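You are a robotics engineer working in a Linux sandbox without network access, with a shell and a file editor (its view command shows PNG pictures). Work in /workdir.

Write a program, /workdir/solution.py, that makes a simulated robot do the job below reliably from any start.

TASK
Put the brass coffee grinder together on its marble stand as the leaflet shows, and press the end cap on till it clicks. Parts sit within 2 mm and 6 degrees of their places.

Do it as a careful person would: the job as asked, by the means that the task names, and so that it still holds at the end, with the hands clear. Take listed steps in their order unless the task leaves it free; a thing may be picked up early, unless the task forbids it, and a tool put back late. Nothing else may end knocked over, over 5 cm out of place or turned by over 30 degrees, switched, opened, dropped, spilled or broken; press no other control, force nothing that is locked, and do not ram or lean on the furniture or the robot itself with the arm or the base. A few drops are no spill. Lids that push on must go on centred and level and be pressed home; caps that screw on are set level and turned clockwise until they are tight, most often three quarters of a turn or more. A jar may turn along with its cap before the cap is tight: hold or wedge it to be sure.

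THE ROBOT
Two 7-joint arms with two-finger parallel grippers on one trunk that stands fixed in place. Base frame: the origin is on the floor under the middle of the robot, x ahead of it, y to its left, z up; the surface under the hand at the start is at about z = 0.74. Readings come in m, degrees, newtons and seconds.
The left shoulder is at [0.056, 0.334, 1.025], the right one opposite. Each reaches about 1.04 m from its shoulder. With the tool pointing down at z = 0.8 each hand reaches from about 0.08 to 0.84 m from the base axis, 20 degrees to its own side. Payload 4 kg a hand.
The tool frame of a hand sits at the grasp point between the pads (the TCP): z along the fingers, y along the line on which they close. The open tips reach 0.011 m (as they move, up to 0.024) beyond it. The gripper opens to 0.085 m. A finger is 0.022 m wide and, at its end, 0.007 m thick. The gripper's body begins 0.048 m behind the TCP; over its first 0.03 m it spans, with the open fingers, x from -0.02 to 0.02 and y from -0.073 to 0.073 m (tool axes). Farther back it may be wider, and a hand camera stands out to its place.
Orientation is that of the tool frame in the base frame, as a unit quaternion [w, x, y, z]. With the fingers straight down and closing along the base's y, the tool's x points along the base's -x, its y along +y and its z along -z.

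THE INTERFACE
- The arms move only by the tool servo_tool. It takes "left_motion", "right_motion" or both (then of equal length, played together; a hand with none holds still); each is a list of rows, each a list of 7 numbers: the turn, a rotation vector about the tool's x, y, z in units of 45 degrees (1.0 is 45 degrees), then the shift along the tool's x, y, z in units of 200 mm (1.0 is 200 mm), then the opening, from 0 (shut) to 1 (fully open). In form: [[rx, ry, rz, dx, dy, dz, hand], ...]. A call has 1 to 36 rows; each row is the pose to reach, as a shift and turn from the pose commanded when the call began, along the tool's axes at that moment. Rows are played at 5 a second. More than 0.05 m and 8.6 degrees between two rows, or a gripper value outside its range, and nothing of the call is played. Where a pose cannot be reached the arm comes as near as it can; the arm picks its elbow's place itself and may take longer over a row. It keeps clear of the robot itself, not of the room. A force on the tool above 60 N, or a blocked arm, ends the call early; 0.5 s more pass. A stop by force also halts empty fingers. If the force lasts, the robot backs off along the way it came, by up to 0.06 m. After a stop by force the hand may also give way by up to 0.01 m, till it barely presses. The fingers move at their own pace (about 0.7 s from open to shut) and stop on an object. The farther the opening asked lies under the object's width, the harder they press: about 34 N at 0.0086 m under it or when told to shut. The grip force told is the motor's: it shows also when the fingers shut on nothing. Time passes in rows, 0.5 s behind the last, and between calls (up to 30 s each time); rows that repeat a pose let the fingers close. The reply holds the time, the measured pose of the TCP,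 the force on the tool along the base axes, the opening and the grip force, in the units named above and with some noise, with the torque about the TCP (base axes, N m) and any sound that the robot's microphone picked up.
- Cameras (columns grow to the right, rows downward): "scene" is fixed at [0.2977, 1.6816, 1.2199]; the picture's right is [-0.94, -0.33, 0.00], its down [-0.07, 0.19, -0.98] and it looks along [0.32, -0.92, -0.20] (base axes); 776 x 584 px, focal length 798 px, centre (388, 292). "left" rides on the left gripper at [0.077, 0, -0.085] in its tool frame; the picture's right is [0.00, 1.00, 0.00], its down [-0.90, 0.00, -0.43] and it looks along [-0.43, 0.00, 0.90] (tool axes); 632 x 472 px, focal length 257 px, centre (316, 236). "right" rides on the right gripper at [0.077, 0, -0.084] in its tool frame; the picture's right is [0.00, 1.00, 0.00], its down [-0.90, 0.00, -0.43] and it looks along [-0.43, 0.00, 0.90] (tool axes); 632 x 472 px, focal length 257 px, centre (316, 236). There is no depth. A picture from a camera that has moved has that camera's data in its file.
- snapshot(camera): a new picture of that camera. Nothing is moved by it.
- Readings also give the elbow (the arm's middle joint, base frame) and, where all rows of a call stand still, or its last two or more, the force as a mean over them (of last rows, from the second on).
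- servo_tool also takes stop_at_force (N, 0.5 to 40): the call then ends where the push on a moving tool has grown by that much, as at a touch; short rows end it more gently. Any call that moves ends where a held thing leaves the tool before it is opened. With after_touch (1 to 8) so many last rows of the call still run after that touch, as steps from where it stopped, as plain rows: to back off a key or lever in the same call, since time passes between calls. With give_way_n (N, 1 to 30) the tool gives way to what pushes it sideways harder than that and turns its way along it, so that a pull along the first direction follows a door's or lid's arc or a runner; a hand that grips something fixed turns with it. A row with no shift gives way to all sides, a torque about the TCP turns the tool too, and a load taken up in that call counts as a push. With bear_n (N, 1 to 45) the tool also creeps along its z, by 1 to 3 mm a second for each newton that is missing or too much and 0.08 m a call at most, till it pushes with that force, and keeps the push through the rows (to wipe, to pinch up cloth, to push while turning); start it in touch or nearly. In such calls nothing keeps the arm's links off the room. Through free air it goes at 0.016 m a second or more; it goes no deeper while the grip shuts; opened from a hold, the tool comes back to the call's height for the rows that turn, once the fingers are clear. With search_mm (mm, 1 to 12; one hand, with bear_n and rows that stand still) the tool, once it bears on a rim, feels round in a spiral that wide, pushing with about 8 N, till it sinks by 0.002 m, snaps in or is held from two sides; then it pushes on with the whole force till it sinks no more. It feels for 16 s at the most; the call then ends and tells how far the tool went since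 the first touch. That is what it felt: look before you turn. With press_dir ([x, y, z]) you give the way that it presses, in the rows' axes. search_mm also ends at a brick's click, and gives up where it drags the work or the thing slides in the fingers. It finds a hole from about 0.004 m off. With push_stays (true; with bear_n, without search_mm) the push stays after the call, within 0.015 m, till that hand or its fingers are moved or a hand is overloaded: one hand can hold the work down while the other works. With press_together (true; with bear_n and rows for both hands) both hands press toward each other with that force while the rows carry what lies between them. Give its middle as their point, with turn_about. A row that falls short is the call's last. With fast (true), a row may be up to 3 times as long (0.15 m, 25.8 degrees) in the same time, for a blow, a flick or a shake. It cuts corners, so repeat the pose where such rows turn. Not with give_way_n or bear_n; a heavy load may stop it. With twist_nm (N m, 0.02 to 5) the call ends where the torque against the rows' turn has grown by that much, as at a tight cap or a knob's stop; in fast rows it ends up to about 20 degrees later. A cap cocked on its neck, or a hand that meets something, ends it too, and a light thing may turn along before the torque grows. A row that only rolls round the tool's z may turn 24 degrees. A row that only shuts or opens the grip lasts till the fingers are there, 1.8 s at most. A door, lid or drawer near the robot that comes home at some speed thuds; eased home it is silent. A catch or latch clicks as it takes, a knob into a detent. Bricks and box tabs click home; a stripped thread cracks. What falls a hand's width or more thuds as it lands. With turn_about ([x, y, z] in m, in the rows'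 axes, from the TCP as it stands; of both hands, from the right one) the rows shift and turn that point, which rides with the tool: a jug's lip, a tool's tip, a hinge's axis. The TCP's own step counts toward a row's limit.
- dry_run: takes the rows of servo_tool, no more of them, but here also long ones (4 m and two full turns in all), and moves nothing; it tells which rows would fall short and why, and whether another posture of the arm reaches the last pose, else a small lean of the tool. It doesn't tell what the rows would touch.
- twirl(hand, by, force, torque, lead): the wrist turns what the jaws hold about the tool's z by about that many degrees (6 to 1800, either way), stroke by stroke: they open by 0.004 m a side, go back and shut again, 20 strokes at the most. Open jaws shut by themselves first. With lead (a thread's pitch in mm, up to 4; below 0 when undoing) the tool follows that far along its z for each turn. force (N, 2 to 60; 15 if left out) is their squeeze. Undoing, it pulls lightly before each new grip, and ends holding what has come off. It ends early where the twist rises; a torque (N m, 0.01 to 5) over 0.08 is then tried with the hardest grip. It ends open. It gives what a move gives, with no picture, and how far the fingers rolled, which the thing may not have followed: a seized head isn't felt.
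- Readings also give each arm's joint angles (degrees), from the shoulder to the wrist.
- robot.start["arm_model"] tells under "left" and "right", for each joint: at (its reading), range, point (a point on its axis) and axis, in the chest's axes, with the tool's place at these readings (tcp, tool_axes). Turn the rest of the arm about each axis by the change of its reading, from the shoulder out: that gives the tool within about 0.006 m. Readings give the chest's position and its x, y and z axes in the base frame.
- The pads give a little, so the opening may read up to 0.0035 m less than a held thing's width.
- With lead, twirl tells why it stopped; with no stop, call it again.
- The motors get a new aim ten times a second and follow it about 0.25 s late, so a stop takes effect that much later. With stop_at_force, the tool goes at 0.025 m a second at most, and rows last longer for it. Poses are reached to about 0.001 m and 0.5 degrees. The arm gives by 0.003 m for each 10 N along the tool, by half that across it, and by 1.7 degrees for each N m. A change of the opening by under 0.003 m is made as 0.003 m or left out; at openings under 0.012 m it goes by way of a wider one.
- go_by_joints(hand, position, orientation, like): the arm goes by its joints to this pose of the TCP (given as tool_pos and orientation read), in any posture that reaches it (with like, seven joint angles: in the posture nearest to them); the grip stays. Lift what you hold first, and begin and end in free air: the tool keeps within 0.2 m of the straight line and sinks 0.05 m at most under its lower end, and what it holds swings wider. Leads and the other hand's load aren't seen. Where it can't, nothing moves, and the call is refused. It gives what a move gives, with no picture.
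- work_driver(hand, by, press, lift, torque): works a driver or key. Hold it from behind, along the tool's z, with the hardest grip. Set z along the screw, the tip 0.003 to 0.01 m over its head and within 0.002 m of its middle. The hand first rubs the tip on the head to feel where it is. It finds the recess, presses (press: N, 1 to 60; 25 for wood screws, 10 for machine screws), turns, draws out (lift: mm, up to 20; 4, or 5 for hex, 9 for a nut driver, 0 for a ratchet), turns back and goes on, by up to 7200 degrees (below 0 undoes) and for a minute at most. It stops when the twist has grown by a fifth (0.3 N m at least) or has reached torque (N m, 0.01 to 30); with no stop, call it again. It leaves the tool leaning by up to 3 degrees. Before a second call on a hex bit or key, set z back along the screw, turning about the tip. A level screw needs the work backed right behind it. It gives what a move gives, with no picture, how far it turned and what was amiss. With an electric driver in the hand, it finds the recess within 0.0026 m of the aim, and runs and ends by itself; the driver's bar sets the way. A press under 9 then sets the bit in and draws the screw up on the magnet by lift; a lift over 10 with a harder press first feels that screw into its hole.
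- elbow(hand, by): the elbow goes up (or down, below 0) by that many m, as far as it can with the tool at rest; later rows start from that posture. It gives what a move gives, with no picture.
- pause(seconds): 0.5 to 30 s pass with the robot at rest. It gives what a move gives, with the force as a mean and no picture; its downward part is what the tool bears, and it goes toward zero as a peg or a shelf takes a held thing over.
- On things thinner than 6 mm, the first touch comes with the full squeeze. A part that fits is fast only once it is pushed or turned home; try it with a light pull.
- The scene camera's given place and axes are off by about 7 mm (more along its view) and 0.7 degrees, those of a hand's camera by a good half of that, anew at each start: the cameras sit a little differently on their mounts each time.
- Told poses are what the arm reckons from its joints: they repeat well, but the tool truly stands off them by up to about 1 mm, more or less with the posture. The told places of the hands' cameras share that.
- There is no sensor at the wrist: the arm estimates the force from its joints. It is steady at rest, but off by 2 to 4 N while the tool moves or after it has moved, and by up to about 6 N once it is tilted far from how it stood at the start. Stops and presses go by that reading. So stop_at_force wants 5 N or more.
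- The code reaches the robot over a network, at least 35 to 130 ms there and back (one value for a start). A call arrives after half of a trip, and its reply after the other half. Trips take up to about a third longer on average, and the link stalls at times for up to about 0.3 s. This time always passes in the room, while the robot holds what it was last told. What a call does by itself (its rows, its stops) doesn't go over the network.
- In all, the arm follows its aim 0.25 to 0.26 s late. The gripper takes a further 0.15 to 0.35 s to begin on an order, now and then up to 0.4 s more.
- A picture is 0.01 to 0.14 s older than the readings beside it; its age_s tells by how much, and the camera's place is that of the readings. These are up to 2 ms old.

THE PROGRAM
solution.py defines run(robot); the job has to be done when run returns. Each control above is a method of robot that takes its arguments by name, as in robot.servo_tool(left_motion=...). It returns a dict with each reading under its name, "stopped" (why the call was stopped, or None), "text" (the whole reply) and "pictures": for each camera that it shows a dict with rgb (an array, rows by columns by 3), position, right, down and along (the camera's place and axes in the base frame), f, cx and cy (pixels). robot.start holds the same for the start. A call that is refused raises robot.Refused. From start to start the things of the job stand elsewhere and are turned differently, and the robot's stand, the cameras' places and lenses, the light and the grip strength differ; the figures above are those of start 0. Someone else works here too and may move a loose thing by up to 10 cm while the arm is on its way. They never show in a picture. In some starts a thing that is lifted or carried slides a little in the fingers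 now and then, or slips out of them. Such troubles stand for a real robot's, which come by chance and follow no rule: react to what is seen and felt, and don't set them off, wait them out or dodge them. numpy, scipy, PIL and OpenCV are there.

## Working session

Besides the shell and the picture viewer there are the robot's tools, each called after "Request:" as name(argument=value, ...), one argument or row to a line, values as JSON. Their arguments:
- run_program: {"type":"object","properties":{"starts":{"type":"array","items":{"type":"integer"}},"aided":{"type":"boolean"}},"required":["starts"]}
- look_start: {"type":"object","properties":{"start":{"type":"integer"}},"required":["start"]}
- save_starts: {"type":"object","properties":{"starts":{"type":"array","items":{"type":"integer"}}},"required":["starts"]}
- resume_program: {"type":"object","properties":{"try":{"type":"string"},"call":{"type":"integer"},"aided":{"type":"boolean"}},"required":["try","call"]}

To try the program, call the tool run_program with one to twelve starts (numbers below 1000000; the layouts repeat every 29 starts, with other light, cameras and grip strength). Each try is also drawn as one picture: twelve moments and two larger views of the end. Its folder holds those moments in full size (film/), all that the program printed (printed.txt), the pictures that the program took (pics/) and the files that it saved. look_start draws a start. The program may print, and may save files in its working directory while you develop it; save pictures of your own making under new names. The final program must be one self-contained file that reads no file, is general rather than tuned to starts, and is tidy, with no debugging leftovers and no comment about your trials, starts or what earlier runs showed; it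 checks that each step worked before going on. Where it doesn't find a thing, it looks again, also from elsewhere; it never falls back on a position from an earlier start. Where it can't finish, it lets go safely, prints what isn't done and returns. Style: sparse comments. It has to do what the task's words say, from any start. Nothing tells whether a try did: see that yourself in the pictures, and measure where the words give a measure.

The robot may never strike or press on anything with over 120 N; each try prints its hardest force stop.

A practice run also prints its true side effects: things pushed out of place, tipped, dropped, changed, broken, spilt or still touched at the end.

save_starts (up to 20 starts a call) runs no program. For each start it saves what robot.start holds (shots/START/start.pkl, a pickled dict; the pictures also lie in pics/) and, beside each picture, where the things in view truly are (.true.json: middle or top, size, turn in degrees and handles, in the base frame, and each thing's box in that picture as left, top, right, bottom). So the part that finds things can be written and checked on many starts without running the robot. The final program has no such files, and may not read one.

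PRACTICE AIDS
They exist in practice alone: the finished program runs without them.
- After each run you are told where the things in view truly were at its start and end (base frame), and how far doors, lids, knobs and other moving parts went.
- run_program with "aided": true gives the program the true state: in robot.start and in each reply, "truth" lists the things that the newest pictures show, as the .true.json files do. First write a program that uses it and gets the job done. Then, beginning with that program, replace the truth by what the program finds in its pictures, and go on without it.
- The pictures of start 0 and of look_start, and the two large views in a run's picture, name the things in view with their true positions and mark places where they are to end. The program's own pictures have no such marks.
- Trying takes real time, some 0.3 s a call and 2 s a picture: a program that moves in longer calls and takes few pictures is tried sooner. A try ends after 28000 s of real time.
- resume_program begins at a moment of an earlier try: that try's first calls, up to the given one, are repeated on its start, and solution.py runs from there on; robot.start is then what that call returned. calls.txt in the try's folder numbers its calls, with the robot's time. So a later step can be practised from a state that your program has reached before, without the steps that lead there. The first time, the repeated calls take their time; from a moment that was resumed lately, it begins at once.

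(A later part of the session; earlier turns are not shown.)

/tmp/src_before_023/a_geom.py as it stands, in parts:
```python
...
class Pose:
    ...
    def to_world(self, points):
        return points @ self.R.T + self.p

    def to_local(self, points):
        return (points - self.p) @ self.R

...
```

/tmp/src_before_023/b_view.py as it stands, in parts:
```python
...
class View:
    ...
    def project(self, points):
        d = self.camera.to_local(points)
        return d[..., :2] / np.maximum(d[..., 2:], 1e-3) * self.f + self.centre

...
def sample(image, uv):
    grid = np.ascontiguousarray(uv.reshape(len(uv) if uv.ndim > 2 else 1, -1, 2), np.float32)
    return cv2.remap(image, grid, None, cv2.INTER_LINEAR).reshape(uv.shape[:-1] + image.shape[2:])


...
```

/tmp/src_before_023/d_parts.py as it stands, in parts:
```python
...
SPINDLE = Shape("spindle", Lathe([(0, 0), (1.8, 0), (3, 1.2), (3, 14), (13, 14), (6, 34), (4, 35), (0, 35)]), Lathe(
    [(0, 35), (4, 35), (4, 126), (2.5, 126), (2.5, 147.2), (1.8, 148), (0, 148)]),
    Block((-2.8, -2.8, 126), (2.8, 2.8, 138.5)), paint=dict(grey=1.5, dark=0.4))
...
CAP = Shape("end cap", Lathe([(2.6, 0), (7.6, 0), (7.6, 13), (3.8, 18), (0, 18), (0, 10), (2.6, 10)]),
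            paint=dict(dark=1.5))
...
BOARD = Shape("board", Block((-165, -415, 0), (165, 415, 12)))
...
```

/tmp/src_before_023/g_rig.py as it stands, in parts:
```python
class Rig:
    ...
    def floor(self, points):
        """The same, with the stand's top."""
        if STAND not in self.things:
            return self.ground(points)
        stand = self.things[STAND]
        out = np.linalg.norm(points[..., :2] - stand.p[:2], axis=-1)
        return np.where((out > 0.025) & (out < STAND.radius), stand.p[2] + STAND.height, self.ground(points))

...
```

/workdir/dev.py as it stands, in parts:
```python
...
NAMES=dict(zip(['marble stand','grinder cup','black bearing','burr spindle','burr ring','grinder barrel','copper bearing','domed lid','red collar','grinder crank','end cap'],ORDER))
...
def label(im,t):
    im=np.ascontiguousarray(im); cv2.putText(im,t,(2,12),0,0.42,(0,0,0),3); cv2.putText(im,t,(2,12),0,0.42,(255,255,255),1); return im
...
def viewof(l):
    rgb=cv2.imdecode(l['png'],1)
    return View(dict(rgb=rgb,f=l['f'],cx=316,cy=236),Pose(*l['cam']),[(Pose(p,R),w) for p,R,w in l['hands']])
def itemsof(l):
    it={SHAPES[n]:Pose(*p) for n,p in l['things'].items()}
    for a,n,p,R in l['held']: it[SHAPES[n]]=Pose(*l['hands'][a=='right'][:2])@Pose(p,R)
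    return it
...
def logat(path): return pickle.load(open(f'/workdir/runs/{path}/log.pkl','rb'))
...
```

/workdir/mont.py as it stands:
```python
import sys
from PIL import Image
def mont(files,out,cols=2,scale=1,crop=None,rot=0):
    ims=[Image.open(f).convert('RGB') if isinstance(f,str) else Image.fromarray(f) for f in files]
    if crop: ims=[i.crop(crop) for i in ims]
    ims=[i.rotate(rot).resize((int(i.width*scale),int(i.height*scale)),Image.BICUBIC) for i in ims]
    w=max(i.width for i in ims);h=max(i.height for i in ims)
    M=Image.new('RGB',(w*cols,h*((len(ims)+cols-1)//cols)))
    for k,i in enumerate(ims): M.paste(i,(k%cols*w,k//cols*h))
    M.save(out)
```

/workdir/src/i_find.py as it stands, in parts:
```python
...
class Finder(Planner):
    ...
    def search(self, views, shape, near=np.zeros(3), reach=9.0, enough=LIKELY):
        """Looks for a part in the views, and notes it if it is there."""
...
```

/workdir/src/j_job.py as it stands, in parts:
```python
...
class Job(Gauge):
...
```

```bash
cd /workdir && export OMP_NUM_THREADS=1 && cat > t39.py <<'E'
from dev import *
def job(l,shape):
    J=Job.__new__(Job); J.things=itemsof(l); J.things.pop(shape,None); J.placed=[]; J.last_seen={}; J.dropped={shape}
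    J.note=lambda *a: print('   ',[(round(s,2),(p*1000).round().astype(int).tolist()) for s,p in a[2]]); return J
for path,shape,spans,near in (('022_start15',CAP,((508,512),(508,529),(508,545)),[.56,0,0]),('022_start10',SPINDLE,((625,629),(625,644),(625,658),(625,670)),[.52,.05,0]),('021_start133',SPINDLE,((120,128),(120,142),(120,156)),[.62,-.13,0])):
    L=logat(path); print(path)
    for k,(a,b) in enumerate(spans):
        ls=[l for l in L if a<l['n']<b]; J=job(ls[-1],shape); t=time.time(); J.search([viewof(l) for l in ls],shape,np.array(near),9 if k else .16); print(len(ls),'%.1f'%(time.time()-t))
    T={}
    for l in ls: T.update(l['truth'])
    print({k:(v['centre'],v.get('size')) for k,v in T.items() if k not in NAMES or NAMES[k] is shape}, J.things[BOARD].p)
E
python t39.py
```

```text
022_start15
    [(0.67, [578, 8, 761]), (0.27, [572, -137, 760]), (0.27, [570, -113, 791]), (0.19, [527, 15, 749]), (0.19, [477, -130, 748]), (0.23, [491, -95, 789]), (0.13, [576, 71, 761]), (0.11, [580, 113, 761])]
2 2.4
    [(0.52, [762, 510, 748]), (0.41, [703, 510, 749]), (0.28, [739, -582, 749]), (0.66, [578, 8, 761]), (0.25, [392, 429, 749]), (0.33, [381, 458, 749]), (0.34, [856, -507, 749]), (0.27, [672, -160, 760]), (0.14, [896, 60, 748]), (0.17, [893, -444, 748])]
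9 3.9
    [(0.4, [738, -572, 748]), (0.4, [742, -546, 748]), (0.66, [578, 8, 761]), (0.17, [896, 50, 748]), (0.33, [857, -507, 749]), (0.3, [663, 538, 749]), (0.38, [762, 510, 748]), (0.28, [673, -160, 760]), (0.32, [543, 535, 748]), (0.16, [891, -448, 749])]
16 6.0
{'end cap': ([0.578, 0.009, 0.761], [0.016, 0.016, 0.018]), 'grinder board': ([0.685, 0.025, 0.753], [0.83, 0.33, 0.027]), 'green enamel tin': ([0.495, 0.1, 0.559], [0.174, 0.11, 0.042]), 'grinder leaflet': ([0.994, 0.019, 0.873], [0.42, 0.193, 0.265]), 'dried mint box': ([0.77, -0.56, 0.749], [0.07, 0.045, 0.018]), 'turkish delight box': ([0.764, -0.46, 0.751], [0.1, 0.052, 0.022]), 'fruit leather pack': ([0.895, -0.48, 0.749], [0.085, 0.048, 0.018]), 'brown mailer left inner wall': ([0.923, -0.606, 0.741], None)} [0.68 0.03 0.74]
022_start10
    [(0.28, [561, 1, 791]), (0.19, [595, 27, 791]), (0.26, [570, 8, 791]), (0.15, [515, 225, 750]), (0.31, [572, -6, 762]), (0.13, [515, 118, 749]), (0.33, [585, 10, 761]), (0.15, [460, 33, 750]), (0.14, [458, 3, 749])]
2 4.1
    [(0.31, [805, -495, 749]), (0.32, [805, -495, 749]), (0.16, [917, 420, 749]), (0.42, [880, -134, 751]), (0.24, [565, 7, 791]), (0.29, [370, 454, 746]), (0.51, [869, 128, 749]), (0.25, [516, 482, 749]), (0.21, [526, -9, 790]), (0.37, [884, -144, 747])]
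9 7.2
    [(0.32, [791, -457, 749]), (0.31, [797, -495, 750]), (0.16, [900, 455, 748]), (0.43, [881, -135, 751]), (0.23, [565, 6, 791]), (0.45, [869, 121, 749]), (0.2, [527, -10, 790]), (0.37, [884, -144, 747]), (0.19, [313, 386, 748]), (0.5, [870, 146, 747])]
16 9.4
    [(0.29, [819, -467, 751]), (0.45, [881, -135, 751]), (0.28, [805, -490, 749]), (0.17, [917, 426, 748]), (0.22, [565, 6, 791]), (0.4, [869, 113, 750]), (0.19, [313, 386, 748]), (0.49, [878, -50, 750]), (0.17, [604, 68, 790])]
22 10.9
{'burr spindle': ([0.335, 0.21, 0.748], [0.026, 0.026, 0.148]), 'grinder board': ([0.685, 0.075, 0.753], [0.83, 0.33, 0.027]), 'grinder leaflet': ([0.971, -0.001, 0.873], [0.42, 0.193, 0.265]), 'dried mint box': ([0.77, -0.51, 0.749], [0.07, 0.045, 0.018]), 'turkish delight box': ([0.764, -0.41, 0.751], [0.1, 0.052, 0.022]), 'fruit leather pack': ([0.895, -0.43, 0.749], [0.085, 0.048, 0.018]), 'brown mailer left inner wall': ([0.923, -0.556, 0.741], None), 'brown mailer left wall top': ([0.958, -0.556, 0.741], None), 'brown mailer left lid wing': ([1.014, -0.38, 0.741], None)} [0.69 0.08 0.74]
021_start133
    [(0.84, [609, -125, 762])]
2 0.9
    [(0.75, [610, -122, 760]), (0.31, [781, -505, 751]), (0.2, [461, 332, 748]), (0.31, [847, -543, 750]), (0.23, [800, 461, 749]), (0.41, [904, 86, 751]), (0.23, [790, 461, 750]), (0.27, [653, 462, 748]), (0.23, [800, 461, 750]), (0.27, [653, 461, 749])]
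9 5.8
    [(0.75, [610, -122, 760]), (0.31, [847, -542, 749]), (0.26, [652, 460, 753]), (0.41, [904, 86, 751]), (0.31, [870, -518, 750]), (0.23, [791, 396, 750]), (0.22, [787, 461, 749]), (0.21, [800, 461, 749]), (0.27, [652, 462, 747]), (0.26, [652, 462, 747])]
16 8.7
{'burr spindle': ([0.609, -0.126, 0.76], [0.026, 0.026, 0.148]), 'grinder board': ([0.735, 0.025, 0.753], [0.83, 0.33, 0.027]), 'turkish delight box': ([0.814, -0.46, 0.751], [0.1, 0.052, 0.022]), 'grinder leaflet': ([1.046, 0.025, 0.873], [0.42, 0.193, 0.265]), 'dried mint box': ([0.82, -0.56, 0.749], [0.07, 0.045, 0.018]), 'fruit leather pack': ([0.945, -0.48, 0.749], [0.085, 0.048, 0.018])} [0.73 0.03 0.74]
```

```bash
cd /workdir && export OMP_NUM_THREADS=1 && cat > t40.py <<'E'
from dev import *
L=logat('022_start10'); ls=[l for l in L if 625<l['n']<658]; V=[viewof(l) for l in ls]
J=Job.__new__(Job); J.things=itemsof(ls[-1])
x,y=np.meshgrid(np.arange(-0.55,0.35,0.002),np.arange(-0.85,0.75,0.002),indexing='ij')
P=J.things[BOARD].to_world(np.dstack([x,y,0*x])); P[...,2]=J.floor(P)
tot=0
for v in V:
    free=(v.hand_range>1).astype(np.float32)*1; img=np.dstack([v.smooth*free[...,None],free]).astype(np.float32)
    tot=tot+sample(img,v.project(P))*(v.camera.to_local(P)[...,2:]>0.02)
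im=(tot[...,:3]/(tot[...,3:]+0.01)); im=(255*(np.clip(im,0,255)/255)**0.7).astype(np.uint8)[::-1,::-1].copy()
def px(a,b): return (int((0.75-b)/0.002),int((0.35-a)/0.002))
cv2.rectangle(im,px(-0.33,-0.6),px(0.21,0.52),(255,0,0),1)
from PIL import Image; Image.fromarray(cv2.resize(im,None,fx=1.5,fy=1.5)).save('pics/m40.png')
E
python t40.py
```

```text
(no output)
```

View /workdir/pics/m40.png

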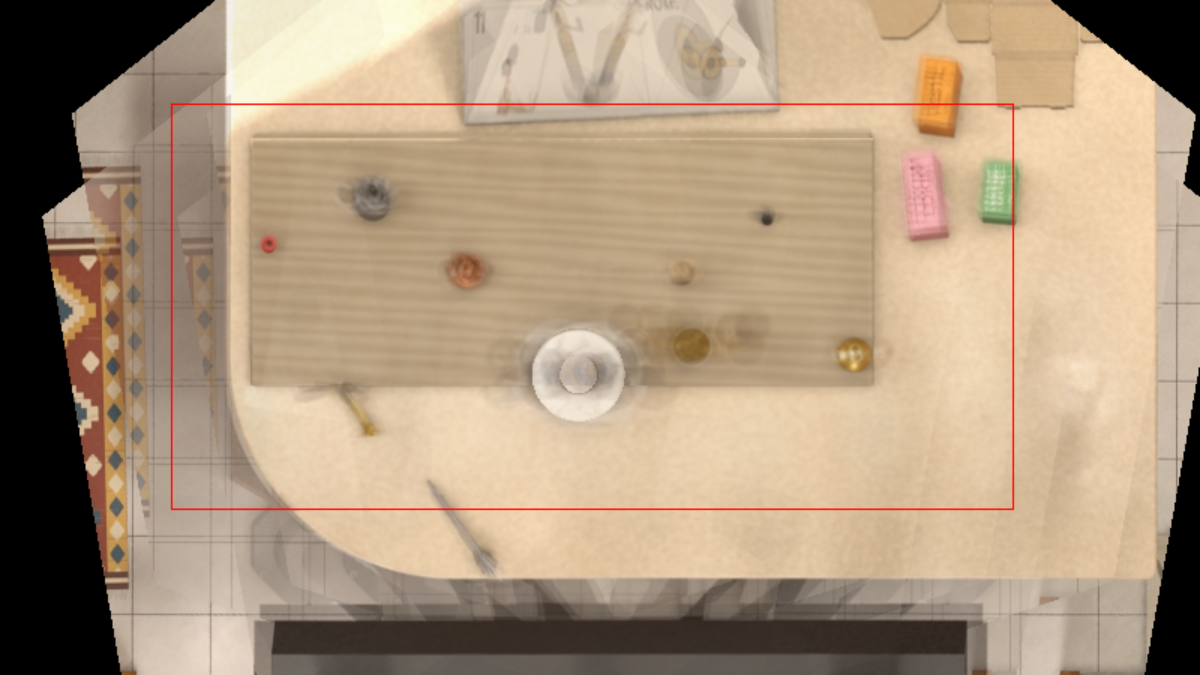

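```bash
cd /workdir && export OMP_NUM_THREADS=1 && cat > t40.py <<'E'
from dev import *
ims=[]
for path in sorted(glob.glob('runs/021_*'))[:9]:
    L=logat(path.split('/')[1]); ls=L[:7]; V=[viewof(l) for l in ls]
    J=Job.__new__(Job); J.things=itemsof(L[8])
    x,y=np.meshgrid(np.arange(-0.55,0.35,0.004),np.arange(-0.95,0.75,0.004),indexing='ij')
    P=J.things[BOARD].to_world(np.dstack([x,y,0*x])); P[...,2]=J.floor(P)
    tot=0
    for v in V:
        free=(v.hand_range>1).astype(np.float32)*1; img=np.dstack([v.smooth*free[...,None],free]).astype(np.float32)
        tot=tot+sample(img,v.project(P))*(v.camera.to_local(P)[...,2:]>0.02)
    im=(tot[...,:3]/(tot[...,3:]+0.01)); im=(255*(np.clip(im,0,255)/255)**0.7).astype(np.uint8)[::-1,::-1].copy()
    def px(a,b): return (int((0.75-b)/0.004),int((0.35-a)/0.004))
    cv2.rectangle(im,px(-0.41,-0.76),px(0.185,0.44),(255,0,0),1); ims.append(label(im,path[5:]+str(J.things[BOARD].p.round(2))))
from PIL import Image; Image.fromarray(np.vstack([np.hstack(ims[i:i+3]) for i in (0,3,6)])).save('pics/m40.png')
E
python t40.py
```

```text
(no output)
```

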